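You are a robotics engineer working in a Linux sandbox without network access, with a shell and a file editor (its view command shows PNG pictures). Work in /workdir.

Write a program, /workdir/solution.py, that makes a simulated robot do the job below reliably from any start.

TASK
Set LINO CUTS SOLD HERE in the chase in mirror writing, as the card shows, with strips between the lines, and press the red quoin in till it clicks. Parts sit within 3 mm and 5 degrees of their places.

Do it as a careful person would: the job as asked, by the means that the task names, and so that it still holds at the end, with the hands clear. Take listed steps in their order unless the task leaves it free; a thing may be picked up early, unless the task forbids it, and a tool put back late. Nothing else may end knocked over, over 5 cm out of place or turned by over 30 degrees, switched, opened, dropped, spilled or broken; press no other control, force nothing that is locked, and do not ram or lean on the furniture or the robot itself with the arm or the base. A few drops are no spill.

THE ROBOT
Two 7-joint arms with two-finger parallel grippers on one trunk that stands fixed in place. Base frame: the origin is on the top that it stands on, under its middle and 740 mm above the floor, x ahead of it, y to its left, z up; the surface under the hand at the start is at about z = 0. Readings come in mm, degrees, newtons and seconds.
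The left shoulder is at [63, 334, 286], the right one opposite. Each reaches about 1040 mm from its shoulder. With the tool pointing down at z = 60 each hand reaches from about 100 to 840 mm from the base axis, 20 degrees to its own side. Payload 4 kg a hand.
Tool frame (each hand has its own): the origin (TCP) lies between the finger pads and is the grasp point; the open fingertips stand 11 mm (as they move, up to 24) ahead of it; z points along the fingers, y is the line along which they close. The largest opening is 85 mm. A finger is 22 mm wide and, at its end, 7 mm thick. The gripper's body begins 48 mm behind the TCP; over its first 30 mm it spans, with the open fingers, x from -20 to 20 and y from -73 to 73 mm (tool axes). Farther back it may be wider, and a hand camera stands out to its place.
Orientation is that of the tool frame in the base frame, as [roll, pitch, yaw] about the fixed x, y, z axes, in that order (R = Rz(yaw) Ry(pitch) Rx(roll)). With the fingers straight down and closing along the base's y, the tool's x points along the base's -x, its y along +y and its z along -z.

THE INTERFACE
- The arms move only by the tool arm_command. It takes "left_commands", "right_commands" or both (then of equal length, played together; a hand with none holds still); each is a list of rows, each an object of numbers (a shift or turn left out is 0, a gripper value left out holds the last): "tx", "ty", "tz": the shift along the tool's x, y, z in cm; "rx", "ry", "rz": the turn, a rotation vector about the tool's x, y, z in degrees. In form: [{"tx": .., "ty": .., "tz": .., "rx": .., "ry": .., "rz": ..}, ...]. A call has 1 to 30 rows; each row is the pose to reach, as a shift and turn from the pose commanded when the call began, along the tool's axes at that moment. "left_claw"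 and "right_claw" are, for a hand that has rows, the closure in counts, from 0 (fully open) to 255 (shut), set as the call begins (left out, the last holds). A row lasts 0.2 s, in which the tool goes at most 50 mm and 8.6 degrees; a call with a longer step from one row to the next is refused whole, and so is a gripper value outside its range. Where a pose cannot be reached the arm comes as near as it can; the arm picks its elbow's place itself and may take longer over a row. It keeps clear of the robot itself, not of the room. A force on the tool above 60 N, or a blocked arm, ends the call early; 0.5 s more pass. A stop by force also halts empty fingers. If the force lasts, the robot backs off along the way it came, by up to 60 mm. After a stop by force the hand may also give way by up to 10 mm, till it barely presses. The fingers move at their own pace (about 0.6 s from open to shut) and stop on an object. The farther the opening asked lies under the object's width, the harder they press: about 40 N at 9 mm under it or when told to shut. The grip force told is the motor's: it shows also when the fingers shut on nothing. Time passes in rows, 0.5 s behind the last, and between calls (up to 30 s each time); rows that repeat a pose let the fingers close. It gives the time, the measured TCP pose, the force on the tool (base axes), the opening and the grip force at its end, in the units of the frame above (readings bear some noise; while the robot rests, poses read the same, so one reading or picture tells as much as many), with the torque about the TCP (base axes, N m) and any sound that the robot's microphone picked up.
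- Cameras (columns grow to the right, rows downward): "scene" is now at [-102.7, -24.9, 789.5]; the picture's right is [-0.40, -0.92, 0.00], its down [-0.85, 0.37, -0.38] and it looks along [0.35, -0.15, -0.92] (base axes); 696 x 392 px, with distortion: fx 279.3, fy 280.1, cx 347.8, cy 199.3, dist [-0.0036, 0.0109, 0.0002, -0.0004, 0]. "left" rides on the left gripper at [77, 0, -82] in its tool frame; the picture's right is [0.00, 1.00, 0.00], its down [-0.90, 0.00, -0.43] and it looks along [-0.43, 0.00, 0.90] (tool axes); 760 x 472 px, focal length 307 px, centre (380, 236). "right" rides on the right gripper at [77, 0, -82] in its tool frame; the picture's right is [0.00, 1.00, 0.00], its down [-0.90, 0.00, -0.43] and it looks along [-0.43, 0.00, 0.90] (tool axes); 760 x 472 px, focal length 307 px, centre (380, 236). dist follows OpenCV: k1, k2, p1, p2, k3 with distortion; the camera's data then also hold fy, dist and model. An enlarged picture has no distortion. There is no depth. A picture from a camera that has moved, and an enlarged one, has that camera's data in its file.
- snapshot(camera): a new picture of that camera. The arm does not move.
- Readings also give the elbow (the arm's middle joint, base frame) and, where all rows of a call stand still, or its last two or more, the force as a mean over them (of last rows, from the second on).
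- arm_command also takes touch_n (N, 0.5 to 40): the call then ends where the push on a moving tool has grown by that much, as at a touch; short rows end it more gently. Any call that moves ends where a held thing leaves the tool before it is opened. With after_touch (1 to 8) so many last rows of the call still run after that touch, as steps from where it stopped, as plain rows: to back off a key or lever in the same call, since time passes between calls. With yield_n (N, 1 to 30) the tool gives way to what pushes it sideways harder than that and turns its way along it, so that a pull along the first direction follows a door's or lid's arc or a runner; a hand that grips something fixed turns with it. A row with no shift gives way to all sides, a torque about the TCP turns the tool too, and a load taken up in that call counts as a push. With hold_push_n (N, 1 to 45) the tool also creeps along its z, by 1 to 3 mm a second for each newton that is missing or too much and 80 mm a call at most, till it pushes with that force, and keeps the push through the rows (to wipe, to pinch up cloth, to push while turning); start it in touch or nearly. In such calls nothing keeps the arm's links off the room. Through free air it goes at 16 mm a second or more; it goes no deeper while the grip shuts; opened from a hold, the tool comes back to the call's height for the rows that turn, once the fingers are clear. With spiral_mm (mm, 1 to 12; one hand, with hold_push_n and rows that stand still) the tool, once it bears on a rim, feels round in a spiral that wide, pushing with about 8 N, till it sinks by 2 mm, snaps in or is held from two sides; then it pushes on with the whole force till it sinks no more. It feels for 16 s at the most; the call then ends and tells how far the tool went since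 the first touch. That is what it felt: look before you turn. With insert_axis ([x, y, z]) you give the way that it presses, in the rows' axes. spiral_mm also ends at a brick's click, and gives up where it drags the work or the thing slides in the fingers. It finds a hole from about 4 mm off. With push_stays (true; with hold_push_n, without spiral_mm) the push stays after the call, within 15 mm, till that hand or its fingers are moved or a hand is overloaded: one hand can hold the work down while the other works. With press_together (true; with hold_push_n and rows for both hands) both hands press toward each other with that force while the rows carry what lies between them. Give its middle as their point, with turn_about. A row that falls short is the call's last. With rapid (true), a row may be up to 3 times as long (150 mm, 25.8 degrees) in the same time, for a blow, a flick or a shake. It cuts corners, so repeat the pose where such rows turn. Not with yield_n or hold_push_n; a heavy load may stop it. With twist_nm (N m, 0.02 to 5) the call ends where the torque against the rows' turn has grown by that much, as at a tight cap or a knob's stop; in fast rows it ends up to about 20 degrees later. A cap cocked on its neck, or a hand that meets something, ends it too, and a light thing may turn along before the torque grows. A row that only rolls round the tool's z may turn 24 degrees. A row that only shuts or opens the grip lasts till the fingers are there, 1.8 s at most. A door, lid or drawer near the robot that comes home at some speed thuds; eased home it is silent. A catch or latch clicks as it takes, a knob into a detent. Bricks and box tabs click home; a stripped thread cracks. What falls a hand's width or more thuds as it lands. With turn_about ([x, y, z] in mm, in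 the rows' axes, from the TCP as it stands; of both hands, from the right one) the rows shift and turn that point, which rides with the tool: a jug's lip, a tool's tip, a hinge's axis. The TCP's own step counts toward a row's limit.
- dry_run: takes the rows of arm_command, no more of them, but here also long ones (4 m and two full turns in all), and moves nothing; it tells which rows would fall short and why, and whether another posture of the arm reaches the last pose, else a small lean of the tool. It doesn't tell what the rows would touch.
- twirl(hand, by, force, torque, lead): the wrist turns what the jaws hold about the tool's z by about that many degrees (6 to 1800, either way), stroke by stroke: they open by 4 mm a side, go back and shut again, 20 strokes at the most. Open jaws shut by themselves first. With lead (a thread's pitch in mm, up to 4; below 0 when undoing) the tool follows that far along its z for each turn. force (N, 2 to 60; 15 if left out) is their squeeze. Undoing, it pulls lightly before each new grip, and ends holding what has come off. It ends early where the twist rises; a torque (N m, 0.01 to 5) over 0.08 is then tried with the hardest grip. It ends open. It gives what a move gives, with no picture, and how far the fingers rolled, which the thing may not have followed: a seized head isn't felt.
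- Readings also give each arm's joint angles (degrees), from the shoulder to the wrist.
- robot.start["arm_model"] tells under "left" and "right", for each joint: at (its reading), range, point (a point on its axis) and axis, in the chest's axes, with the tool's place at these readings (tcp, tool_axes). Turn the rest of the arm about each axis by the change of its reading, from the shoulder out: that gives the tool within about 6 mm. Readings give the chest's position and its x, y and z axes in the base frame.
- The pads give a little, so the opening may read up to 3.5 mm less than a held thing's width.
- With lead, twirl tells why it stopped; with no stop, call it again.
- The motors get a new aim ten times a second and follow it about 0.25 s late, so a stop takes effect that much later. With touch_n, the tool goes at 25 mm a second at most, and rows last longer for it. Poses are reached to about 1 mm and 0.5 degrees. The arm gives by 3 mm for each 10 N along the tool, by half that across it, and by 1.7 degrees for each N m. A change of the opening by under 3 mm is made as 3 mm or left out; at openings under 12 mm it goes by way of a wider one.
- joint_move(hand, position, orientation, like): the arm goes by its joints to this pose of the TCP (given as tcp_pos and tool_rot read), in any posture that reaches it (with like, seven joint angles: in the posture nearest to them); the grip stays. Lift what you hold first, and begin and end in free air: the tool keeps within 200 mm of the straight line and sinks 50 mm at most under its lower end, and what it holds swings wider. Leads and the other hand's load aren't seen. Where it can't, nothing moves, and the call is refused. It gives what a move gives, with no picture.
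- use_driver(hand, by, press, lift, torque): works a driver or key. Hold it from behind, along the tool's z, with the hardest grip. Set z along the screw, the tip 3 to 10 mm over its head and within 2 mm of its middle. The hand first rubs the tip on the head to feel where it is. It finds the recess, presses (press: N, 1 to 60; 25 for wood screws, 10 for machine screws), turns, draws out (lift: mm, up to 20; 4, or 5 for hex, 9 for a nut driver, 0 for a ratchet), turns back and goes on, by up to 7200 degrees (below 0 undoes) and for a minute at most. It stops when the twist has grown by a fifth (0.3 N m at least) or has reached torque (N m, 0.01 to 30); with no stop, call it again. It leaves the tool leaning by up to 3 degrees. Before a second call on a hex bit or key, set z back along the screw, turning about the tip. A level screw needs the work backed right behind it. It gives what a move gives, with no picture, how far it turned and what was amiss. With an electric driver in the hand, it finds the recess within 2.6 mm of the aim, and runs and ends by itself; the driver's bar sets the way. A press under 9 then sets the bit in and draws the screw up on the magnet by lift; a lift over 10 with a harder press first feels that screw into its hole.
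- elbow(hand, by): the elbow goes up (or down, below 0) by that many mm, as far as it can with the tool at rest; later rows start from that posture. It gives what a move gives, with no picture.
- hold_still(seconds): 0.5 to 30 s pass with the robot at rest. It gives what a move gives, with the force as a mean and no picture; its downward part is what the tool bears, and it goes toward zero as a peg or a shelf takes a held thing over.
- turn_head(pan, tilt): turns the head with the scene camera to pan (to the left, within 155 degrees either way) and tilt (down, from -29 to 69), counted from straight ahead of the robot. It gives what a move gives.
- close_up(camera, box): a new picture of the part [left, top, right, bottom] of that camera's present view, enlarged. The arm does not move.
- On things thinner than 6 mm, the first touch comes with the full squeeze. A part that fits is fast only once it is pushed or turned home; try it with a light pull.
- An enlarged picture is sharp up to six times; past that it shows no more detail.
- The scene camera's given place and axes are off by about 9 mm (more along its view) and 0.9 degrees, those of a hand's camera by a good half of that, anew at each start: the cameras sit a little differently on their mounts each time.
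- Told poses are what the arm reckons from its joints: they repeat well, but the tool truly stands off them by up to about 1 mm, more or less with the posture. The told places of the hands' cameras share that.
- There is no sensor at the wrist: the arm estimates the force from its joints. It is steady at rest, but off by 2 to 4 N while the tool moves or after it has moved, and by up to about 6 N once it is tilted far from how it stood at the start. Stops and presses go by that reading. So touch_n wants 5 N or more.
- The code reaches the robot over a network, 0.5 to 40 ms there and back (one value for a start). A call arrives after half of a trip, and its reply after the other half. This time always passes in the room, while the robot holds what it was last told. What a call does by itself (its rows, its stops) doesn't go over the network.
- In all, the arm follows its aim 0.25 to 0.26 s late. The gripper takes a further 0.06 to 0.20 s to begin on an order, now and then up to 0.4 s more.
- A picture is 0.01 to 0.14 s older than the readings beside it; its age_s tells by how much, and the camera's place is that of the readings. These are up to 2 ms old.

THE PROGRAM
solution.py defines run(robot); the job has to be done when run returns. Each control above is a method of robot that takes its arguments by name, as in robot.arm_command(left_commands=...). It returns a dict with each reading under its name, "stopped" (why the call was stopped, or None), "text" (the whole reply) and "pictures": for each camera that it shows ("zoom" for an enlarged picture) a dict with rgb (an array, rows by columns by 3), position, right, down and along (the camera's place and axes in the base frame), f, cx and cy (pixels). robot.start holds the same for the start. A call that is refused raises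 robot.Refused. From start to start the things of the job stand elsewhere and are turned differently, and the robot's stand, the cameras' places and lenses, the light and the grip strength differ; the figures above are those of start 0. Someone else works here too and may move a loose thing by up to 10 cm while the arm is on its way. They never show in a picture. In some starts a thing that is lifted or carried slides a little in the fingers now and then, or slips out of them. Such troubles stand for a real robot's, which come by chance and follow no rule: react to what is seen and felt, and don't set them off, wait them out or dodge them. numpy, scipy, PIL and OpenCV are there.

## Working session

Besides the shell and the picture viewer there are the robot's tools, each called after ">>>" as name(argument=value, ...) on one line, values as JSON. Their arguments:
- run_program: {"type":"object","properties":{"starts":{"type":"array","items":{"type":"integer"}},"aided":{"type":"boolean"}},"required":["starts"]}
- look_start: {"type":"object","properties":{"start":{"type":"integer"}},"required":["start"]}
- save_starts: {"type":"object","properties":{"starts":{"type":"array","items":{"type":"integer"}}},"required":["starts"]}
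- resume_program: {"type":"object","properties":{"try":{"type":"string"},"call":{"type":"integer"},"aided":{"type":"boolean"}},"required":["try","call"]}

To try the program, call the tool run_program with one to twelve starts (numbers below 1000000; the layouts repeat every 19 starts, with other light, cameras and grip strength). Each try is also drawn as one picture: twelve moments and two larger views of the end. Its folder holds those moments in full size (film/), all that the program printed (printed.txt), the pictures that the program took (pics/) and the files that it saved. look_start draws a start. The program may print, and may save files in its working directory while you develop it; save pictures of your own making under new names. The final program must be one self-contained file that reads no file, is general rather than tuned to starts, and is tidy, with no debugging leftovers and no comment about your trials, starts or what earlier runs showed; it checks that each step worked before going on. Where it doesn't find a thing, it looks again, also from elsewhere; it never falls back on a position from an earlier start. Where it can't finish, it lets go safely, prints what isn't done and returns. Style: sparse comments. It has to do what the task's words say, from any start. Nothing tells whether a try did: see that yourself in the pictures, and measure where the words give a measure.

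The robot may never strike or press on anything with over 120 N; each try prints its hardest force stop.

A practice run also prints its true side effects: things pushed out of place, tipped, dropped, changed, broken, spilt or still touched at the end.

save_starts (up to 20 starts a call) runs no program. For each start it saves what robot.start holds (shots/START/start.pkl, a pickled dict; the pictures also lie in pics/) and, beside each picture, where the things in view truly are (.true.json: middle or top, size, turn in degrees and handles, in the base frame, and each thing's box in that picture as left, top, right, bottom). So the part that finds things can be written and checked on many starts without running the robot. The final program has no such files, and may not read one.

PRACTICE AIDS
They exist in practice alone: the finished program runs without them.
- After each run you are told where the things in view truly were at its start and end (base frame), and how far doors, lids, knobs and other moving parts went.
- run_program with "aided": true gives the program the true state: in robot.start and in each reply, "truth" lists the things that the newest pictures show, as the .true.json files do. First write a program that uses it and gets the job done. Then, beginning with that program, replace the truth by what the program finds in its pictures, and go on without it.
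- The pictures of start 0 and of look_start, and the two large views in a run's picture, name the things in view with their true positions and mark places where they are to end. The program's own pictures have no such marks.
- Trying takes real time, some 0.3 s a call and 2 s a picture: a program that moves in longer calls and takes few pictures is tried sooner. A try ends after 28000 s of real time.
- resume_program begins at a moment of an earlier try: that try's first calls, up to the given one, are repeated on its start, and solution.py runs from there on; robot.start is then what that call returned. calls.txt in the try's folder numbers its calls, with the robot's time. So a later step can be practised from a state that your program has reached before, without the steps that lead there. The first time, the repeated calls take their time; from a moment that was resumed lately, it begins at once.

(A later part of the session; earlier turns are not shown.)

```bash
cd /workdir && cat dev/debug.py; sed -n 1,260p dev/src/f_job.py
```

```text
import time, pickle, traceback
np.set_printoptions(suppress=True, precision=2, linewidth=200)
_LOG = open('log.txt', 'w'); _N = [0]; _T0 = time.time(); _POSES = {}
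def log(*a): print(f'[{_N[0]} {time.time()-_T0:.0f}s]', *a, file=_LOG, flush=True)
class _Robot:
    def __init__(s, r): s.r = r; s.start = r.start; s.Refused = r.Refused; s.truth = r.start.get('truth')
    def __getattr__(s, name):
        def call(**kw):
            _N[0] += 1
            reply = getattr(s.r, name)(**kw)
            if reply.get('truth'): s.truth = reply['truth']
            if name in ('snapshot', 'close_up'): _POSES[_N[0]] = (name, kw, {k: v for k, v in reply.items() if k not in ('pictures', 'text')})
            extra = {k: v for k, v in reply.items() if not k.startswith(('left', 'right', 'chest', 'head', 'stopped in')) and k not in ('text', 'pictures', 'clock', 'truth') and v}
            if name in ('elbow', 'joint_move'): log('   ', name, np.round(reply[kw['hand']+'_joint angles']).astype(int), reply[kw['hand']+'_tcp_pos'], extra or '')
            if name == 'arm_command':
                h = 'left' if 'left_commands' in kw else 'right'
                log('   ', h[0], len(kw[h+'_commands']), {k: v for k, v in kw.items() if 'commands' not in k} or '', reply[h+'_tcp_pos'], reply[h+'_tool_rot'], 'F', reply[h+'_contact_force'], 'gap', reply[h+'_finger_gap'], 'q', np.round(reply[h+'_joint angles']).astype(int), extra or '')
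            return reply
        return call
def _trace(cls, name, show=lambda *a, **k: '', after=lambda r, *a, **k: ''):
    f = getattr(cls, name)
    def g(*a, **k):
        log(name, show(*a, **k))
        r = f(*a, **k)
        t = after(r, *a, **k)
        if t: log(name, '->', t)
        return r
    setattr(cls, name, g)
def _p(pose): return np.r_[pose[:3, 3], yaw_of(pose)].round(1)
def _parts(job): return ' '.join(f'{p.kind}({p.pose[0,3]:.0f},{p.pose[1,3]:.0f},{yaw_of(p.pose):.0f}{'' if p.stands_on_table() else ',z%.0f,s%.0f' % (p.pose[2,3], slant(p.pose))})' for p in job.room.loose)
_trace(Job, 'calibrate_hand', lambda j, a: a.side, lambda r, j, a: f'{a.camera.fix} {_p(j.room.chase)} {r}')
_trace(Job, 'get_bearings', after=lambda r, j: f'scene {j.scene.fix} boards { {k: _p(v) for k, v in j.room.boards.items()} } wall {_p(j.room.wall)}')
_trace(Job, 'look_around', lambda j, c: c.name, lambda r, j, c: f'{len(j.room.loose)} {_parts(j)} unclear {[p[:2].round().tolist() for p in j.unclear]}')
_trace(Job, 'search', lambda j: j.missing())
_trace(Job, 'find_card')
_trace(Job, 'survey', lambda j, p: f'{p.kind} {p.middle()} slant {slant(p.pose):.0f}', lambda r, j, p: f'{j.room.loose[-1].kind} {j.room.loose[-1].middle()} slant {slant(j.room.loose[-1].pose):.0f} z {j.room.loose[-1].pose[:3,2]}' if j.room.loose else 'none')
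_trace(Job, 'fetch', lambda j, p: p[0].kind)
_trace(Job, 'approach', lambda j, a, g: f'{a.side} {g.part.kind} {_p(g.part.pose)} tool {state_of(g.part.pose @ g.pose).round()} open {g.opening}', lambda r, j, a, g: f'{r} {_p(g.part.pose)} slant {slant(g.part.pose):.1f}')
_trace(Job, 'put_down', after=lambda r, j, a, p: f'{_p(j.room.loose[-1].pose)} slant {slant(j.room.loose[-1].pose):.0f}')
_trace(Job, 'take_stock', after=lambda r, j: f'done {len(j.room.done)}')
_trace(Job, 'identify_stray', lambda j, v, n, p: f'{n} {p}', lambda r, *a: r and f'{r.kind} {_p(r.pose)} slant {slant(r.pose):.1f}')
_trace(Job, 'place', lambda j, a, s, *r: s.kind)
_trace(Job, 'empty_hand')
_trace(Job, 'shift_chase', lambda j: f'{_p(j.room.chase)} doubt {j.room.doubt}', lambda r, j: f'{r} {_p(j.room.chase)}')
_trace(Job, 'drag', lambda j, p: f'{p.kind} {p.middle()} doubt {j.room.doubt}', lambda r, *a: str(r))
_fit = View.fit; _SH = []; _FITS = []; _sits = sits_at
def sits_at(view, kind, place):
    _FITS.clear(); r = _sits(view, kind, place); p, s = max(_FITS, key=lambda f: f[1], default=(place, 0)); log('  SET', kind, untwist(relative(place, p))[[0, 1, 5]], round(s, 2), '' if r else 'NO'); return r
def _logged_fit(self, edges, pose, reaches, freedom=LEVEL):
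    r = _fit(self, edges, pose, reaches, freedom); _SH.append(float(r[1]))
    who = traceback.extract_stack(limit=2)[0].name
    if who == 'sits_at' or traceback.extract_stack(limit=3)[0].name == 'sits_at': _FITS.append(r)
    if who in ('see_chase',) and reaches[0] <= 2 and r[1] < 0.68: log('  fit', who, reaches, untwist(relative(pose, r[0])), round(r[1], 2))
    return r
View.fit = _logged_fit
_held = Arm.see_held
def _seen(self):
    before = self.held.pose.copy(); first = self.seen is None
    try: _held(self)
    finally: log('  HELD', 'first' if first else 'later', self.held.kind, untwist(relative(before, self.held.pose)), [round(x, 2) for x in _SH[-(1 if first else 8):]])
Arm.see_held = _seen
_print = print
def print(*a, **k):
    if 'file' not in k: log('PRINT', *a)
    _print(*a, **k)
_run = run
def run(robot):
    try: _run(_Robot(robot))
    finally: pickle.dump(_POSES, open('poses.pkl', 'wb'))
    _print(f'calls {_N[0]}, {time.time()-_T0:.0f} s')


# ---------------------------------------------------------------- the job

class Job:
    def __init__(self, robot):
        self.robot, self.room = robot, Room()
        self.left, self.right = self.arms = [Arm(robot, side, self.room) for side in ("left", "right")]
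        self.left.other, self.right.other = self.right, self.left
        self.scene, self.active = Camera(robot, "scene", self.room), self.left
        self.slots, self.unclear, self.vain, self.failed, self.restarts = layout(), [], [], [], 0
        # A picture that shows too little may also make the sums on it fail.
        self.mishaps = Trouble, robot.Refused, ValueError, cv2.error

    # -- finding things

    def see_board(self, camera, view, name):
        pose, score = find_board(view, name)
        if name == "card" and 0.2 < score < 0.75:
            pose, score = find_board(camera.enlarge(apply(pose, (0, 60, 100)), view.grain(pose[:3, 3]) / 1.2), name)
        if score > (0.58 if name == "sheet" and "card" not in self.room.boards else 0.45):
            self.room.boards[name] = pose

    def map_room(self):
        room, view = self.room, self.scene.look()
        for name in BOARDS:
            self.see_board(self.scene, view, name)
        if room.boards:
            room.wall, room.outline = find_wall(view, room.boards), table_outline(view)
        return view

    def scan(self):
        """Turns the head until the chase and the sheet have been seen; whether they have."""
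        room = self.room
        for pan, tilt in ((0, 62), (-30, 55), (30, 55), (0, 45)):
            self.robot.turn_head(pan=pan, tilt=tilt)
            view = self.map_room()
            room.chase = find_chase(view) if room.chase is None else room.chase
            if room.chase is not None and "sheet" in room.boards:
                return True
        return False

    def get_bearings(self):
        self.scan()
        if not self.room.boards:
            raise Trouble("neither the card nor the instruction sheet was found")
        for arm in self.arms:
            arm.get_clear()
            arm.at_rest = arm.bulk()
        for arm in self.arms:
            arm.park()
        if not self.scan():
            raise Trouble("the chase and the instruction sheet were not both found")
        self.calibrate_cameras()
        self.find_card()

    def calibrate_cameras(self):
        """Finds how the cameras truly sit, with the chase as the gauge; it must not move meanwhile."""
        room = self.room
        self.find_chase_again()
        before = find_chase(self.scene.enlarge(room.chase[:3, 3], 1.6), room.chase)
        for arm in self.arms:
            arm.calibrated = room.off_wall(SHOULDER[arm.side]) > 250 and self.calibrate_hand(arm)
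        if not any(arm.calibrated for arm in self.arms):
            raise Trouble("neither hand's camera gets a steady view of the chase")
        self.clear_hands()
        view = self.scene.enlarge(room.chase[:3, 3], 1.6)
        after = find_chase(view, room.chase)
        if after is not None:
            if before is not None and apart(before, after) > 6:
                raise Trouble("the chase was moved while it was measured")
            self.scene.fix = calibrate([view], [after], room.chase)[0]
            self.map_room()

    def find_card(self):
        sheet = self.room.boards["sheet"]
        for arm, x in product(self.arms[::-1], (330, 220)):
            if "card" not in self.room.boards:
                self.use(arm)
                if arm.face(apply(sheet, (x, -20, 60)), 420, yaw_of(sheet) + 90):
                    self.see_board(arm.camera, arm.camera.look(), "card")

    def calibrate_hand(self, arm):
        """Corrects a hand's camera from views of the empty chase from all sides; whether they agree."""
        self.use(arm)
        offset = self.room.chase[:3, 3] - SHOULDER[arm.side]
        outward, views, seen = np.degrees(np.arctan2(offset[1], offset[0])), [], []
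        for turn, distance in ((50, 260), (120, 190), (180, 310), (240, 190), (310, 240)):
            if arm.face(self.room.chase[:3, 3], distance, outward + turn):
                view = arm.camera.look()
                chase = find_chase(view, self.room.chase)
                if chase is not None:
                    views.append(view), seen.append(chase)
                    self.room.chase = chase
        if len(views) < 3:
            return False
        fix, chase, misfit = calibrate(views, seen)
        if misfit < 0.6:
            arm.camera.fix, self.room.chase = fix, chase
        return misfit < 0.6

    def find_chase_again(self):
        self.clear_hands()
        chase = find_chase(self.scene.look(), None, self.room.filled_to())
        self.room.chase = self.room.chase if chase is None else chase

    def plausible(self, point):
        """Whether a point is on the table, within an arm's length, and not one that was surveyed in vain."""
        return (self.room.on_table(point, 8)
                and any(np.linalg.norm(point - shoulder) < 1090 for shoulder in SHOULDER.values())
                and all(np.linalg.norm(point - other) > 30 for other in self.vain))

    def accounted(self, name, point):
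        """Whether a spot of colour belongs to a known part; a strip's fringe may pass for wood."""
        return any(part.distance(point) < (11 if colour_of(part.kind) == name else 5 if part.stands_on_table() else -99)
                   for part in self.room.loose)

    def refresh(self, view):
        """Finds anew the known parts that a view shows from near by; those that it found."""
        room = self.room
        room.loose = [part for part in room.loose if view.from_above(part.middle(), 2, 2.5)["table"].mean() < 0.6]
        near = [part for part in room.loose if view.grain(part.middle()) < 1.1 and view.shows(part.middle())[0]]
        found = [part for part in near if part.sure and find_again(view, part)]
        for part in found:
            room.note(part)
        return [part for part in found if part in room.loose]

    def identify_stray(self, view, name, point):
        """The missing part that lies at a spot, tipped over or on the chase; or None."""
        room, kinds = self.room, tuple(kind for kind in self.missing() if colour_of(kind) == name)
        if not 0 < len(kinds) < 3:
            return None
        quoin = Part("quoin", room.chase @ self.slots[-1].pose)
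        if name == "quoin" and quoin.distance(point) < 11:
            return quoin if len(self.remaining()) == 1 and sits_at(view, name, quoin.pose) else None
        part = identify(view, kinds, point, BED) if on_chase(room.chase, point) else None
        if part:
            return Part(part.kind, part.pose, room.lies_level(part))
        _, share, pose, kind = lyings([view], kinds, point, room.floors(point))[0]
        return Part(kind, pose, sure=False) if share > 0.4 else None

    def survey(self, part):
        """Makes sure how a tipped or stray part lies, with views from above and from three sides."""
        point, views = part.middle(), []
        arm = self.face(point, 190)
        if arm:
            views, yaw = [arm.camera.look()], state_of(arm.aim)[3]
            views += [arm.camera.look() for turn in (0, 120, 240) if arm.face(point, 190, yaw + turn, 33)]
        self.room.loose.remove(part)
        if views:
            self.refresh(views[0])
        kinds = [kind for kind in self.missing() if colour_of(kind) == colour_of(part.kind)]
        found = views and kinds and locate(views, kinds, point)
        if found:
            self.room.loose.append(found)
        else:
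            self.vain.append(point)

    def look_around(self, camera):
        """Brings the list of loose parts up to date with all that a camera shows."""
        room, view = self.room, camera.look()
        self.refresh(view)
        closes, doubtful = [], []
        for name, point in spots(view):
            wanted = self.plausible(point) and (name != "quoin" or name in self.missing())
            if not wanted or view.grain(point) > (2 if camera.arm else 5.5) or self.accounted(name, point):
                continue
            ring = point + (35 if name == "wood" else 70) * np.array([(1, 0, 0), (-1, 0, 0), (0, 1, 0), (0, -1, 0)])
            close = next((close for close in closes if close.shows(ring).all()), None)
            if close is None:
                close = camera.enlarge(point, view.grain(point) / 0.7)
                closes.append(close)
            part = None if on_chase(room.chase, point) else identify(close, kinds_of(name), point)
            if part and not on_chase(room.chase, part.outline(), -2).any():
                room.note(part)
            doubtful.append((name, point, close))
        self.unclear = []
        for name, point, close in doubtful:
            if not self.accounted(name, point):
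                part = self.identify_stray(close, name, point)
                room.loose += [part] if part else []
                self.unclear += [] if part else [point]

    def balance(self):
        """For each kind, how many more parts are needed than are known."""
        counts = Counter(slot.kind for slot in self.remaining())
        counts.subtract(part.kind for part in self.room.loose)
        return counts

    def missing(self):
        return list(+self.balance())

    def surplus(self):
        """The loose parts of which there seem to be too many, so that one may have been misread."""
        return [part for part in self.room.loose if self.balance()[part.kind] < 0]

    def face(self, point, distance):
        """The arm that has brought its camera over a point, or None."""
        for arm in sorted(self.arms, key=lambda arm: abs(np.linalg.norm(point - SHOULDER[arm.side]) - 500)
                          + 400 * (not arm.calibrated) + 80 * (arm is not self.active)):
            self.use(arm)
            if arm.face(point, distance):
                return arm
        return None

    def hiding_places(self):
        """Places on the table that the scene camera does not see, those near the chase first."""
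        bare, points = table_map(self.scene.look())
        hidden = points[::8, ::8][cv2.blur(bare.astype(np.float32), (9, 9))[::8, ::8] < 0.3]
        hidden = [point for point in hidden if self.plausible(point) and self.room.off_wall(point) > 150]
        return sorted(hidden, key=lambda point: np.linalg.norm(point - self.room.chase[:3, 3]))

    def search(self):
        """Looks for the missing parts, first with the scene camera and then with the hands."""
        self.clear_hands()
        self.look_around(self.scene)
        places, visited = self.unclear + self.hiding_places() if self.missing() else [], []
        while self.missing():
            left = [point for point in [part.middle() for part in self.surplus()] + places
                    if all(np.linalg.norm(point - other) > 110 for other in visited)]
            if not left:
                return self.start_over(f"no {self.missing()[0]} was found")
            visited.append(left[0])
            arm = self.face(left[0], 260)
            if arm:
                doubted = [part for part in self.surplus() if part.distance(left[0]) < 110]
                self.room.loose = [part for part in self.room.loose if part not in doubted]
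                self.look_around(arm.camera)

    def start_over(self, reason):
        """Forgets all that is known of the loose parts, unless that has not helped before."""
        self.restarts += 1
        if self.restarts > 2:
            raise Lost(reason)
        self.room.loose, self.vain, self.room.doubt = [], [], DOUBT

    # -- handling parts

    def use(self, arm):
        arm.other.park()
        self.active = arm

    def clear_hands(self):
        self.active.park()
        self.active.other.park()

    def slot_plans(self, part, slot, shift=(0, 0, 0)):
        """(cost, arm, grip, flip) for each way to hold a part in its slot, leaning only if the slot needs it."""
        place, plans = frame(*shift) @ self.room.chase @ frame(slot.x, slot.y - slot.setback, BED), []
        for lean in (0, 6, 12, 18):
            flips, grips = zip(*setting_grips(part, lean))
            goals = [place @ frame(yaw=flip) for flip in flips]
            for arm in (arm for arm in self.arms if arm.calibrated):
                costs = strain(arm, grips, goals, self.room.chase, 6) + 12 * (arm is not self.active)
                plans += [(cost + grip.cost + self.penalty(arm, grip, goal), arm, grip, flip)
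                          for cost, grip, flip, goal in zip(costs, grips, flips, goals) if np.isfinite(cost)]
            if plans:
                break
        return plans
```

```bash
cd /workdir && sed -n 260,480p dev/src/f_job.py
```

```text
    def in_reach(self, slot, shift=(0, 0, 0)):
        return bool(self.slot_plans(Part(slot.kind, frame()), slot, shift))

    def setting_plans(self, part, slot):
        """Those of the slot's plans with which the part can be taken from where it lies."""
        plans, ready = [], part.sure and self.room.lies_level(part)
        for arm, group in groupby(self.slot_plans(part, slot) if ready else [], lambda plan: plan[1]):
            costs, _, grips, flips = zip(*group)
            costs += strain(arm, grips, [part.pose] * len(grips), part)
            plans += [(cost + self.penalty(arm, grip, part.pose), arm, grip, flip)
                      for cost, grip, flip in zip(costs, grips, flips) if np.isfinite(cost)]
        return plans

    def fetching_plans(self, part, turns):
        """(cost, arm, grip, stance) for each way to take a part and lay it down so that it needs so many more turns."""
        keen, plans = self.room.doubt < DOUBT, []
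        grips = turning_grips(part, keen) if part.turns_needed() else fetching_grips(part)
        for arm in self.arms:
            for cost, grip in zip(strain(arm, grips, [part.pose] * len(grips), part), grips):
                if np.isfinite(cost):
                    cost += grip.cost + self.penalty(arm, grip, part.pose) + 150 * (not arm.calibrated)
                    plans += [(cost + slant(lying.pose @ grip.pose @ DOWN) / 2, arm, grip, lying.pose)
                              for lying in landings(grip) if lying.turns_needed() == turns]
        return plans

    def penalty(self, arm, grip, pose):
        """Ways to hold a part at a pose that are like those that have failed there are tried last."""
        tool = pose @ grip.pose
        return sum(60 for side, failed in self.failed if side == arm.side and apart(failed, tool) < 15
                   and np.linalg.norm(untwist(relative(failed, tool))[3:]) < 15)

    def free_places(self, kind):
        """Bare places on the table with room for such a part, those near the chase first."""
        bare, points = table_map(self.scene.look())
        room, needed = cv2.distanceTransform(bare, cv2.DIST_L2, 5)[::5, ::5] * 5, 50 if kind in WIDTH else 75
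        places = [point for point in points[::5, ::5][room > needed]
                  if all(part.distance(point) > needed for part in self.room.loose)]
        return sorted(places, key=lambda point: np.linalg.norm(point - self.room.chase[:3, 3]))[:200:2]

    def prospects(self, part):
        """How hard it is to take the next step with a part that lies so."""
        slot = next((slot for slot in self.remaining() if slot.kind == part.kind), None)
        if part.turns_needed():
            plans = self.fetching_plans(part, part.turns_needed() - 1)
        else:
            plans = self.setting_plans(part, slot) if slot else [[0]]
        return min((plan[0] for plan in plans), default=np.inf)

    def resting_places(self, arm, grip, lying, places):
        """(cost, pose) for some poses on the table to which this grip can bring its part."""
        poses = [frame(*place, yaw) @ lying for place in places for yaw in range(0, 360, 30)]
        costs = strain(arm, [grip] * len(poses), poses, grip.part) + np.arange(len(poses)) // 12
        found = []
        for index in [index for index in np.argsort(costs) if np.isfinite(costs[index])][:120:2]:
            onward = min(self.prospects(settled(grip.part.kind, poses[index])), NO_WAY)
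            found.append((costs[index] + onward, poses[index]))
            if sum(cost < NO_WAY for cost, _ in found) > 7:
                break
        return found

    def fetch(self, parts):
        """Stands one of the parts up, or shifts it to where an arm can go on with it; whether there is a way."""
        self.clear_hands()
        places = self.free_places(parts[0].kind)
        for turns in range(3):
            plans = [plan for part in parts for plan in self.fetching_plans(part, turns)]
            for _, arm, grip, lying in sorted(plans, key=lambda plan: plan[0])[:12]:
                found = [(cost, pose) for cost, pose in self.resting_places(arm, grip, lying, places) if cost < NO_WAY]
                if found:
                    if self.approach(arm, grip):
                        self.pick(arm, grip)
                        self.put_down(arm, found)
                    return True
        return False

    def prepare_slide(self, tools, shifts, opening, beside, spare=0):
        """Brings a hand over one of the tool poses, from which it can make one of the shifts: (pose, shift) or None."""
        arms, up = sorted(self.arms, key=lambda arm: apart(tools[0], frame(*SHOULDER[arm.side]))), frame(z=HOVER / 2)
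        for shift in shifts:
            stops = up, frame(), frame(*shift / 2), frame(*shift), frame(*shift[:2], HOVER)
            for arm in arms:
                gaps = np.min([arm.room_at(stop @ tools, hand_shape(opening), beside) for stop in stops], (0, 1))
                if gaps.max() > spare:
                    tool = tools[np.minimum(gaps, 12).argmax()]
                    self.use(arm)
                    arm.grip(opening)
                    arm.travel(up @ tool)
                    return tool, shift
        return None

    def drag(self, part):
        """Draws a part out of a tight place with the shut fingertips on its top; whether there is a way."""
        tools, shifts = dragging_tools(part), self.room.ways_out(part)
        plan = next(filter(None, (self.prepare_slide(tools, shifts, 0, part, spare) for spare in (9, 6, 3, 0))), None)
        if plan:
            arm, (tool, shift) = self.active, plan
            self.room.loose.remove(part)
            if arm.follow(arm.line([frame(z=-11) @ tool], 2), touch_n=6):
                pressed = frame(z=-2) @ arm.aim
                arm.follow(arm.line([pressed, frame(*shift) @ pressed], 3), touch_n=25)
            arm.park()
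        return bool(plan)

    def shift_chase(self):
        """Slides the chase to where the hands reach all the places that are left in it; whether there is a way."""
        room, slots = self.room, self.remaining()
        shifts = (shift for shift in room.chase_shifts() if all(self.in_reach(slot, shift) for slot in slots))
        plan = self.prepare_slide(room.chase @ rim_tools(room.filled_to()), shifts, 24, room.chase)
        if plan:
            arm, (tool, shift) = self.active, plan
            if arm.follow(arm.line([tool], 3), touch_n=8):
                raise Trouble("the fingers met something on their way down to the chase")
            arm.grip(0)
            arm.follow(arm.line([frame(*shift) @ tool], 3), touch_n=25)
            arm.let_go(24 - arm.gap)
            room.chase = frame(*(arm.tool - tool)[:2, 3]) @ room.chase
            self.take_stock()
        return bool(plan)

    def make_room(self, slot):
        """For a slot that no hand reaches: goes nearer to what stands around, or shifts the chase."""
        room = self.room
        if room.doubt < DOUBT and self.shift_chase():
            room.doubt = DOUBT
        elif room.doubt > 1:
            room.doubt -= 4.5
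        else:
            raise Lost(f"no hand reaches the place of the {slot.kind}")

    def bring_near(self, parts):
        """Fetches one of the parts; if all are hemmed in, shifts a neighbour, goes nearer to the boards or drags it."""
        room = self.room
        for part in parts:
            if not part.sure:
                return self.survey(part)
        if self.fetch(parts):
            return
        neighbours = [other for other in room.loose if other.sure and other not in parts
                      and any(apart(other.pose, part.pose) < 90 for part in parts)]
        if any(self.fetch([other]) for other in neighbours):
            return
        if room.doubt > 0:
            room.doubt -= 4.5
        elif any(self.drag(part) for part in parts if not on_chase(room.chase, part.middle())):
            room.doubt = DOUBT
        else:
            self.start_over(f"no hand can get at the {parts[0].kind}")

    def approach(self, arm, grip):
        """Brings the open hand over a part and looks; whether the grip can be made as planned."""
        part, planned = grip.part, grip.part.pose
        self.use(arm)
        self.failed.append((arm.side, planned @ grip.pose))
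        arm.travel(grip.tools(planned)[-1], grip.opening)
        view = arm.camera.look()
        found = part in self.refresh(view)
        screened = not view.unscreened(part.outline(), self.room.screens()).all()
        hidden = screened and part in self.room.loose and part.stands_on_table()
        if not found and not hidden:
            self.room.loose = [other for other in self.room.loose if other is not part]
            self.look_around(arm.camera)
            return False
        self.failed.pop()
        shift, turn = np.linalg.norm(untwist(relative(planned, part.pose)).reshape(2, 3), axis=1)
        if shift > 20 or turn > 10:
            return False
        return min(gap.min() for gap in arm.room_at(grip.tools(part.pose), hand_shape(grip.opening), part)) > -1

    def pick(self, arm, grip):
        part = grip.part
        low, _, high = grip.tools(part.pose)
        self.failed.append((arm.side, low))
        self.room.loose.remove(part)
        stopped = arm.glide(arm.line([frame(z=-HOVER / 3) @ high], 12)) or arm.follow(arm.line([low], 4.5), touch_n=8)
        if stopped:
            raise Trouble(f"the fingers met something on their way down to the {part.kind}")
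        arm.grip(max(grip.width - 12, 0))
        if not -5 < arm.gap - grip.width < 8:
            arm.let_go(grip.opening - arm.gap)
            raise Trouble(f"the fingers did not close squarely on the {part.kind}")
        arm.held, arm.seen = Part(part.kind, relative(arm.tool, part.pose)), None
        self.failed.pop()

    def put_down(self, arm, places):
        held = arm.held
        arm.rise(HOVER)
        goals = [frame(z=HOVER) @ pose @ np.linalg.inv(held.pose) for _, pose in places]
        if not places or not arm.travel_to_best(goals, [cost for cost, _ in places]):
            raise Trouble(f"there is no way to put the {held.kind} down")
        low = frame(z=-HOVER) @ arm.aim
        arm.follow(arm.line([frame(z=12) @ low], 10))
        arm.follow(arm.line([low], 2), touch_n=6)
        reached = min((pose for _, pose in places), key=lambda pose: abs(pose - low @ held.pose).sum())
        self.room.loose.append(settled(held.kind, reached))
        arm.let_go(12)
        if abs(arm.aim[2, 1]) > 0.5:
            # One finger is under the part and would lift it again.
            arm.follow(arm.line([arm.aim @ frame(z=-14)], 3))
        arm.rise()

    def see_chase(self, view, slot):
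        """Finds the chase anew, most truly at the slot; a fit that lets it tilt counts only if it is far better."""
        edges = chase_edges(self.room.filled_to())
        roughs = view.fit(edges, self.room.chase, (6, 3)), view.fit(edges, self.room.chase, (6, 4, 3), TILTING)
        level, tilted = (view.fit(edges, rough, (2, 1.2), (5, 5, 0.3, 0.3, 0.3, 3)) for rough, _ in roughs)
        chase, share = tilted if tilted[1] > level[1] + 0.15 else level
        ends, _, _, visible = view.edge_points(edges[edges[:, 3] != 0], chase, 1.2)
        if share < 0.42 or len(ends) < 0.6 * visible.sum():
            raise Trouble("the chase is not where it was")
        self.room.chase = frame(*apply(chase, (slot.x, slot.y, RIM))[:2], 0, yaw_of(chase)) @ frame(-slot.x, -slot.y)
        return self.room.chase

    def place(self, arm, slot, flip):
        def tool(pose):
            return self.room.chase @ pose @ frame(yaw=flip) @ np.linalg.inv(arm.held.pose)

        arm.see_held()
        arm.rise(HOVER)
        arm.travel(tool(frame(slot.x - 3, slot.y - slot.setback - 3, HOVER)))
        self.failed.append((arm.side, arm.aim))
```

```bash
cd /workdir && cat dev/src/c_room.py | sed -n 1,175p; grep -n "^def \|^class " dev/src/b_vision.py dev/src/e_plan.py dev/src/c_room.py
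```

```text
# ---------------------------------------------------------------- reach and room

SHOULDER = dict(left=np.array([60, 330, 285.8]), right=np.array([60, -330, 285.8]))
UPPER, FORE, WRIST = 420.8, 314.4, 309.5
LIMITS, LAST_LIMIT = 8, 6
# The room that is left to the wall and the boards, before and after the cameras are calibrated.
FIRST_DOUBT, DOUBT = 35.0, 14.0
CAMERA, GAZE = np.array([77.0, 0, -82]), np.array([-0.31, 0, 0.95])


def state_of(pose):
    """Place, yaw and lean of a tool pose: the numbers in which ways are planned."""
    lean = unit(np.cross([0, 0, -1], pose[:3, 2])) * np.degrees(np.arccos(np.clip(-pose[2, 2], -1, 1)))
    return np.r_[pose[:3, 3], yaw_of(twist(np.r_[0, 0, 0, -lean]) @ pose @ DOWN), lean[:2]]


def poses_of(states):
    poses = np.tile(np.eye(4), (len(states), 1, 1))
    lean = Rotation.from_rotvec(states[:, [4, 5, 3]] * [1, 1, 0], degrees=True)
    poses[:, :3, :3] = (lean * Rotation.from_rotvec(states[:, 3:4] * [0, 0, 1], degrees=True)).as_matrix()
    poses[:, :3, 3] = states[:, :3]
    return poses @ DOWN


def between(start, end, step, turn=7.5):
    """Tool poses from one state to another, gentle at both ends."""
    change = end - start
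    count = max(np.linalg.norm(change[:3]) / step, (abs(change[3]) + np.linalg.norm(change[4:])) / turn)
    ticks = np.arange(int(np.ceil(count + 1)))
    shares = np.cumsum(np.minimum(1, np.minimum(ticks + 1, ticks[::-1] + 1) / 2))
    return poses_of(start + change * (shares / shares[-1])[:, None])


def posture(side, poses):
    """With the elbow up: the elbow's places, the arm's bearings, the last joint, and how far each limit is."""
    reach = poses[:, :3, 3] - WRIST * poses[:, :3, 2] - SHOULDER[side]
    length = np.linalg.norm(reach, axis=1)
    bearing = np.arctan2(reach[:, 1], reach[:, 0])
    lift = np.arccos(reach[:, 2] / length) - np.arccos(
        np.clip((UPPER ** 2 + length ** 2 - FORE ** 2) / (2 * UPPER * length), -1, 1))
    bend = np.arccos(np.clip((length ** 2 - UPPER ** 2 - FORE ** 2) / (2 * UPPER * FORE), -1, 1))
    elbow = SHOULDER[side] + UPPER * Rotation.from_euler("ZY", np.c_[bearing, lift]).apply([0, 0, 1])
    forearm = Rotation.from_euler("ZY", np.c_[bearing, lift + bend]).as_matrix()
    wrist = forearm.transpose(0, 2, 1) @ poses[:, :3, :3] * [-1, -1, 1]
    roll, pitch = np.degrees([np.arctan2(wrist[:, 1, 2], wrist[:, 0, 2]), np.arccos(wrist[:, 2, 2].clip(-1, 1))])
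    last, bearing = np.degrees([np.arctan2(wrist[:, 2, 1], -wrist[:, 2, 0]), bearing])
    angles = np.c_[pitch - 10, 110 - pitch, 110 - abs(roll), 165 - abs(last), 150 - abs(bearing)]
    return elbow, bearing, last, np.c_[length - 251, 727 - length, np.hypot(*reach.T[:2]) - 200, 3 * angles]


def hand_shape(gap):
    """The hand as balls in the tool's frame: rows of x, y, z and radius."""
    half, tip = gap / 2, fingertip(gap)
    finger = [(x, half + y, tip - z, 0) for x in (-11, 0, 11) for y, z in ((0, 0), (7, 0), (14, 13), (14, 25))]
    one_side = np.array(finger + [(0, half + 12, tip - 42, 17), (0, 30 + half / 2, -48, 24), (85, 42, -95, 24)])
    middle = [(85, 0, -95, 24), (50, 0, -125, 35), (0, 0, -68, 32)] + [(0, 0, -z, 47) for z in range(115, 320, 48)]
    return np.vstack([one_side, one_side * [1, -1, 1, 1], middle])


def pad_shape(gap):
    """Like hand_shape, the faces of the pads: no other part may lie between them when they close on one."""
    return np.array(list(product((-7.5, 7.5), (-gap / 2, gap / 2), fingertip(gap) - np.array([3, 14]), [0])))


def arm_shape(side, poses, elbows, hand):
    """Middles and radii of the balls that make up the arm at each pose."""
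    wrists = poses[:, :3, 3] - WRIST * poses[:, :3, 2]
    links = [elbows + share * (wrists - elbows) for share in (0, 0.25, 0.5, 0.75)]
    links += [elbows + share * (SHOULDER[side] - elbows) for share in (0.2, 0.4, 0.6)]
    middles = hand[:, :3] @ poses[:, :3, :3].transpose(0, 2, 1) + poses[:, None, :3, 3]
    return np.concatenate([middles, np.stack(links, axis=1)], axis=1), np.r_[hand[:, 3], [58] * len(links)]


class Room:
    """What is known of the things on and around the table."""

    def __init__(self):
        self.chase = self.wall = self.outline = None
        self.boards, self.loose, self.done, self.doubt, self.locked = {}, [], [], FIRST_DOUBT, False

    def listen(self, reply):
        """A snap tells that the quoin has gone home, a pop that it has come loose again."""
        for sound in re.findall("snap|click|pop", str(reply.get("heard"))):
            self.locked = sound != "pop"

    def set_parts(self):
        return [Part(slot.kind, self.chase @ slot.pose) for slot in self.done]

    def parts(self):
        return self.loose + self.set_parts()

    def alike(self, kind):
        return [part for part in self.loose if colour_of(part.kind) == colour_of(kind)]

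    def note(self, part):
        """Lists a loose part that has just been seen, instead of any like it that was thought to be in its place."""
        stale = [other for other in self.alike(part.kind) if other.distance(part.middle()) < 3]
        self.loose = [other for other in self.loose if other not in stale] + [part]

    def strays(self):
        return [part for part in self.loose if on_chase(self.chase, [part.middle(), *part.outline()], -3).any()]

    def lies_level(self, part):
        """Whether a part stands upright, on the table or wholly on the chase's bed."""
        outline = apply(np.linalg.inv(self.chase), part.outline())[:, :2]
        in_chase = part.pose[2, 3] < BED + 1 and (abs(outline) < np.add(INNER, 1.5)).all()
        return part.stands_on_table() or in_chase and slant(part.pose) < 1

    def on_table(self, point, margin):
        return cv2.pointPolygonTest(self.outline, (float(point[0]), float(point[1])), True) > margin

    def off_wall(self, point):
        return -relative(self.wall, frame(*point))[1, 3]

    def floors(self, point):
        """Heights on which a part may lie at this point."""
        strips = {height_of(part.kind) for part in self.alike("strip") if part.distance(point) < 20}
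        return (0, BED, RIM) if on_chase(self.chase, point, 25) else (0, *strips)

    def filled_to(self):
        return min([slot.y - SIZE[slot.kind][1] / 2 for slot in self.done], default=INNER[1])

    def slides(self, outline, beside, length):
        """(room at the end, shift) for each way in which a thing with this outline can slide freely on the table."""
        obstacles = self.boxes(beside)
        for yaw in range(0, 360, 15):
            shift = apply(frame(yaw=yaw), (length, 0, 0))
            track = outline + np.linspace(0, shift, 7)[:, None]
            gaps = np.min([box_distance(apply(inverse, track), *bounds) for inverse, *bounds, _ in obstacles], (0, 2))
            if gaps.min() > min(gaps[0], 8) - 1 and self.on_table(outline.mean(0) + shift, 30):
                yield gaps[-1], shift

    def ways_out(self, part):
        """Shifts that are free to a part, those toward open room and the chase first."""
        found = [(apart(frame(*shift) @ part.pose, self.chase) / 2 - min(gap, 60), shift)
                 for gap, shift in self.slides(part.outline(), part, 60)]
        return [shift for _, shift in sorted(found, key=lambda way: way[0])]

    def chase_shifts(self):
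        """Shifts that are free to the chase, the short ones first."""
        points = np.vstack([rectangle(*OUTER, 8)[0], np.maximum(rectangle(*HANDLE, 8)[0], (-np.inf, 0))])
        outline = apply(self.chase, np.c_[points, [BED] * len(points)])
        return [shift for length in (45, 70, 95) for _, shift in self.slides(outline, self.chase, length)]

    def screens(self, loose=()):
        """What could hide a part that is sought, or pass for it: the boards, the set type and these loose parts."""
        parts = *self.set_parts(), *loose
        return board_boxes(self.boards, 2) + [solid for part in parts for solid in part.boxes(1.5)]

    def shunned(self):
        """The air over the chase and over the set type, where nothing should fall."""
        shapes = [(self.chase, np.multiply(size, 2)) for size in (OUTER, HANDLE)]
        shapes += [(part.pose, SIZE[part.kind]) for part in self.set_parts()]
        return [box(pose, *corners((*size[:2], 2000))[[0, -1]], 25) for pose, size in shapes]

    def fixtures(self, doubt):
        """The robot's stand, the wall and the boards as obstacles, with this much room around them."""
        margin = np.clip(doubt + 1, 2, 15)
        found = [box(frame(), (-120, -40, 0), (50, 40, 900), margin)]
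        found += [box(frame(*place[:2]), (-42, -42, 0), (42, 42, 330), margin + 3) for place in SHOULDER.values()]
        # Higher up the wall gets more room, as the elbow's way is not known closely; then comes the shelf.
        found += [box(self.wall, (-3000, -depth, height), (3000, 1000, 3000), 12)
                  for depth, height in ((doubt, -1000), (65, 480), (SHELF_DEPTH, SHELF_HEIGHT))]
        for name, other, left, right in (("card", "sheet", 200, 520), ("sheet", "card", -700, -100)):
            if name not in self.boards:
                # As long as a board has not been seen, all the place beside the other is kept for it.
                leaning = self.boards[other] @ frame(roll=-LEAN)
                found += [box(leaning, (left, -50, 0), (right, 130, BOARDS["card"][1]), doubt)]
        return found + board_boxes(self.boards, doubt)

    def boxes(self, beside=None):
        """All obstacles, leaving out the part or the chase that the hand is to work at."""
        found = self.fixtures(self.doubt)
dev/src/b_vision.py:10:def white_balance(rgb):
dev/src/b_vision.py:21:def colours(rgb):
dev/src/b_vision.py:34:class View:
dev/src/b_vision.py:158:def fit_part(view, kind, pose, reaches, freedom):
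dev/src/b_vision.py:168:def stencil(kind, x, y):
dev/src/b_vision.py:185:def templates(kinds, cells, step):
dev/src/b_vision.py:198:def match(view, kinds, centre, half, slack, step):
dev/src/b_vision.py:214:def on_chase(chase, points, margin=0.0):
dev/src/b_vision.py:221:def spots(view):
dev/src/b_vision.py:237:def identify(view, kinds, point, floor=0):
dev/src/b_vision.py:261:def silhouette(kind, pose, eye, centre, cells, step):
dev/src/b_vision.py:283:def cover(views, kind, poses, slack, step):
dev/src/b_vision.py:312:def cover_near(views, part, slack, changes=None):
dev/src/b_vision.py:319:def lyings(views, kinds, point, floors):
dev/src/b_vision.py:331:def locate(views, kinds, point):
dev/src/b_vision.py:344:def find_again(view, part):
dev/src/b_vision.py:365:def sits_at(view, kind, place):
dev/src/b_vision.py:381:def find_chase(view, near=None, filled_to=INNER[1]):
dev/src/b_vision.py:397:def find_board(view, name):
dev/src/b_vision.py:440:def table_map(view):
dev/src/b_vision.py:449:def table_outline(view):
dev/src/b_vision.py:454:def find_wall(view, boards):
dev/src/b_vision.py:467:def calibrate(views, seen, known=None):
dev/src/e_plan.py:8:class Slot:
dev/src/e_plan.py:31:def layout():
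dev/src/e_plan.py:45:class Grip:
dev/src/e_plan.py:56:def setting_grips(part, lean):
dev/src/e_plan.py:71:def fetching_grips(part):
dev/src/e_plan.py:88:def turning_grips(part, keen):
dev/src/e_plan.py:111:def dragging_tools(part):
dev/src/e_plan.py:119:def rim_tools(filled_to):
dev/src/e_plan.py:128:def landings(grip):
dev/src/e_plan.py:139:def settled(kind, pose):
dev/src/e_plan.py:146:def strain(arm, grips, poses, beside, opening=None):
dev/src/c_room.py:13:def state_of(pose):
dev/src/c_room.py:19:def poses_of(states):
dev/src/c_room.py:27:def between(start, end, step, turn=7.5):
dev/src/c_room.py:36:def posture(side, poses):
dev/src/c_room.py:53:def hand_shape(gap):
dev/src/c_room.py:62:def pad_shape(gap):
dev/src/c_room.py:67:def arm_shape(side, poses, elbows, hand):
dev/src/c_room.py:76:class Room:
dev/src/c_room.py:188:def clearances(side, poses, hand, obstacles):
```

```bash
cd /workdir && cat dev/src/e_plan.py
```

```text
# ---------------------------------------------------------------- what goes where, and how it is held

HOVER, PRESS, MOST_LEAN, NO_WAY = 42.0, 0.7, 62.0, 1000


class Slot:
    """A part's place in the chase, with all before it pushed up to the head and the right side."""

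    def __init__(self, kind, x, y, ends_line=False):
        self.kind, self.x, self.y, self.ends_line = kind, x, y, ends_line
        self.pose, self.setback = frame(x, y, BED), 19.0 if kind == "strip" else 0.0

    def way_in(self):
        """Poses of the part in the chase: it comes down with room to spare and slides up to its neighbours."""
        x, y, level = self.x, self.y - self.setback, RIM + 2.5
        if self.kind in WIDTH and not self.ends_line:
            return [frame(x - 4.5, y - 3, 30), frame(x - 4.5, y - 3, BED + 1), frame(x + PRESS, y + PRESS, BED + 1),
                    frame(x, y, BED)]
        if self.kind in WIDTH:
            return [frame(x - 4.5, y - 2.5, 30), frame(x - 4.5, y - 2.5, level), frame(x + PRESS, y - 2.5, level),
                    frame(x + PRESS / 2, y - 2.5, BED + 1), frame(x + PRESS / 2, y + PRESS, BED + 1), frame(x, y, BED)]
        if self.kind == "quoin":
            return [frame(x, y - 3, 32), frame(x, y - 3, level), frame(x, y + 1 + PRESS, level), frame(x, y, level),
                    frame(x, y, BED + 4)]
        return [frame(x - 2.5, y, 32), frame(x - 2.5, y, RIM + 4), frame(x - 2.5, y, RIM, pitch=4.5),
                frame(x + PRESS / 2, y, RIM, pitch=4.5), frame(x + PRESS / 2, y, RIM - 5), frame(x, y, BED)]


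def layout():
    slots, y = [], INNER[1]
    for line in LINES:
        if slots:
            slots.append(Slot("strip", INNER[0] - 50, y - 8))
            y -= 16
        x = INNER[0]
        for index, letter in enumerate(line, 1):
            slots.append(Slot(letter, x - WIDTH[letter] / 2, y - 15, index == len(line)))
            x -= WIDTH[letter]
        y -= 30
    return slots + [Slot("quoin", 0, (y - INNER[1]) / 2)]


class Grip:
    """A way to hold a part: the tool's pose in the part's frame, the width held and the opening before."""

    def __init__(self, part, tips, width, spare, cost):
        self.part, self.width, self.opening, self.cost = part, width, width + 2 * spare, cost
        self.pose = tips @ DOWN @ frame(z=-fingertip(width))

    def tools(self, pose):
        return [frame(z=height) @ pose @ self.pose for height in (0, HOVER / 2, HOVER)]


def setting_grips(part, lean):
    """Grips that keep the fingers above the rim and off the letter beside."""
    kind, grips = part.kind, []
    flips = (0, 180) if kind in SYMMETRIC else (0,)
    for flip, yaw, pitch, spare in product(flips, (0, 180), {lean, -lean}, (12, 8, 5)):
        slope = np.sin(np.radians(pitch))
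        if kind in WIDTH:
            x, z, width = min(0, WIDTH[kind] / 2 - 13.5 - 8 * max(slope, 0)), RIM - BED + 1 + 11 * abs(slope), 30
        else:
            x, z, width = (0, 4 + 5 * abs(slope), 16) if kind == "strip" else (0, KNOB[2] - 7, KNOB[1])
        tips = frame(yaw=flip) @ frame(x, 0, z, pitch=pitch) @ frame(yaw=yaw)
        grips.append((flip, Grip(part, tips, width, spare, 12 - spare)))
    return grips


def fetching_grips(part):
    """Any grip that will do to shift an upright part, leaning if need be."""
    kind, grips = part.kind, []
    length, depth, height = KNOB if kind == "quoin" else SIZE[kind]
    sides = [(0, depth), (180, depth)] + [(90, length), (270, length)] * (kind in WIDTH)
    skews = (0, -14, 14) if kind in WIDTH else (0,)
    shifts = (0, -25, 25) if kind == "strip" else (0,) if part.stands_on_table() else (0, -7, 7)
    pitches, rolls = range(-60, 61, 10), (0, -10, 10)
    for (yaw, width), skew, x, pitch, roll, spare in product(sides, skews, shifts, pitches, rolls, (12, 7)):
        low = 11 * abs(np.sin(np.radians(pitch))) + (width / 2 + spare + 7) * abs(np.sin(np.radians(roll)))
        z = max(height - (11 if part.stands_on_table() else 6), low + 2)
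        cost = abs(pitch) + 3 * abs(roll) + 2 * abs(skew) + abs(x) / 2 + 2 * (12 - spare)
        if z < height - 4:
            grips.append(Grip(part, frame(x, 0, z, yaw + skew, pitch, roll), width, spare, cost))
    return grips


def turning_grips(part, keen):
    """Grips on a tipped part, from above or leaning far enough to turn it over; if keen, awkward ones too."""
    kind, grips = part.kind, []
    length, _, height = part.solids()[-1]
    middle = frame(z=height / 2)
    body = frame(z=9) if kind == "quoin" else middle
    axes = [(body, SIZE[kind][1]), (middle @ frame(yaw=90), length), (middle @ frame(roll=90), height)]
    if keen and kind not in WIDTH:
        axes += [(frame(x, 0, SIZE[kind][2] / 2, roll=90), SIZE[kind][2]) for x in (-38, 38)]
    backs, rolls = dict(quoin=(0,), strip=(3,)).get(kind, (0, 4)), (0, -12, 12) if keen else (0,)
    for (axis, width), pitch, roll, flip, back in product(axes, range(-180, 180, 15), rolls, (0, 180), backs):
        tips = axis @ frame(pitch=pitch, roll=roll) @ frame(z=back, yaw=flip)
        if kind == "quoin" and width == length:
            if abs(pitch) > 90:
                continue
            tips = frame(z=11 * abs(tips[2, 0])) @ tips
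        placed = part.pose @ tips
        if width < 60 and abs(placed[2, 1]) < 0.5 and slant(placed) < MOST_LEAN:
            cost = slant(placed) / 2 + 40 * placed[2, 0] + 3 * back + 3 * abs(roll)
            grips += [Grip(part, tips, width, spare, cost + 2 * (12 - spare)) for spare in (12, 7)]
    return grips


def dragging_tools(part):
    """Poses of the tool, upright ones first, that have the lowest edge of the shut fingertips on top of a part."""
    top = frame(*part.middle()[:2], max(apply(part.pose, corners(size))[:, 2].max() for size in part.solids()))
    edges = ((0, 11), (90, 7), (180, 11), (270, 7))
    return np.array([top @ frame(yaw=bearing, pitch=lean) @ frame(-half * (lean > 0), 0, fingertip(0), yaw) @ DOWN
                     for lean, bearing, (yaw, half) in product((0, 15, 30, 45), range(0, 360, 15), edges)])


def rim_tools(filled_to):
    """Poses of the tool in the chase's frame, astride the handle or a stretch of the rim that is still free."""
    x, y = np.add(OUTER, INNER) / 2
    places = [(0, HANDLE[1] - 3, 0), (0, -y, 0)]
    places += [(side * x, along, 90) for side in (-1, 1) for along in (-70, 0, 70) if along < filled_to - 20]
    return np.array([frame(x, y, BED + 2 + fingertip(0), yaw + flip) @ DOWN
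                     for (x, y, yaw), flip in product(places, (0, 180))])


def landings(grip):
    """The stances in which this grip can lay its part down, no more tipped than it is now."""
    part, options = grip.part, stances(grip.part.kind)
    for kind, turns, lift, roll in (("strip", 1, 7, 40), ("quoin", 2, -2, 130)):
        # Too long to be held by its ends, it is tilted until it rolls over when let go.
        if part.kind == kind and part.turns_needed() == turns:
            options.append(frame(z=lift) @ stance(kind, roll=roll))
    return [Part(part.kind, option) for option in options
            if slant(option @ grip.pose @ DOWN) < MOST_LEAN and slant(option) < slant(part.pose) + 45]


def settled(kind, pose):
    """The part once it has been let go at this pose and has rolled onto its nearest side."""
    if slant(pose) < 45:
        return Part(kind, frame(*pose[:2, 3], 0, yaw_of(pose)))
    return Part(kind, pose @ frame(roll=90 * round(slant(pose) / 90) - slant(pose)), sure=False)


def strain(arm, grips, poses, beside, opening=None):
    """How hard it is to be at these parts' poses with these grips; infinite where the arm cannot."""
    result = np.zeros(len(grips))
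    spans = np.array([(grip.width, grip.opening if opening is None else grip.width + opening) for grip in grips])
    for shut, wide in np.unique(spans, axis=0):
        chosen = np.flatnonzero((spans == (shut, wide)).all(1))
        tools = np.array([grips[index].tools(poses[index]) for index in chosen])
        gaps = arm.room_at(tools.reshape(-1, 4, 4), np.vstack([hand_shape(wide), pad_shape(shut)]), beside)
        reach, room = np.reshape(gaps, (2, len(chosen), -1)).min(2)
        costs = 25 * ramp(-reach, -60, 0) + 10 * ramp(-room, -3, 0)
        result[chosen] = np.where(np.minimum(reach, room) > 0, costs, np.inf)
    return result
```

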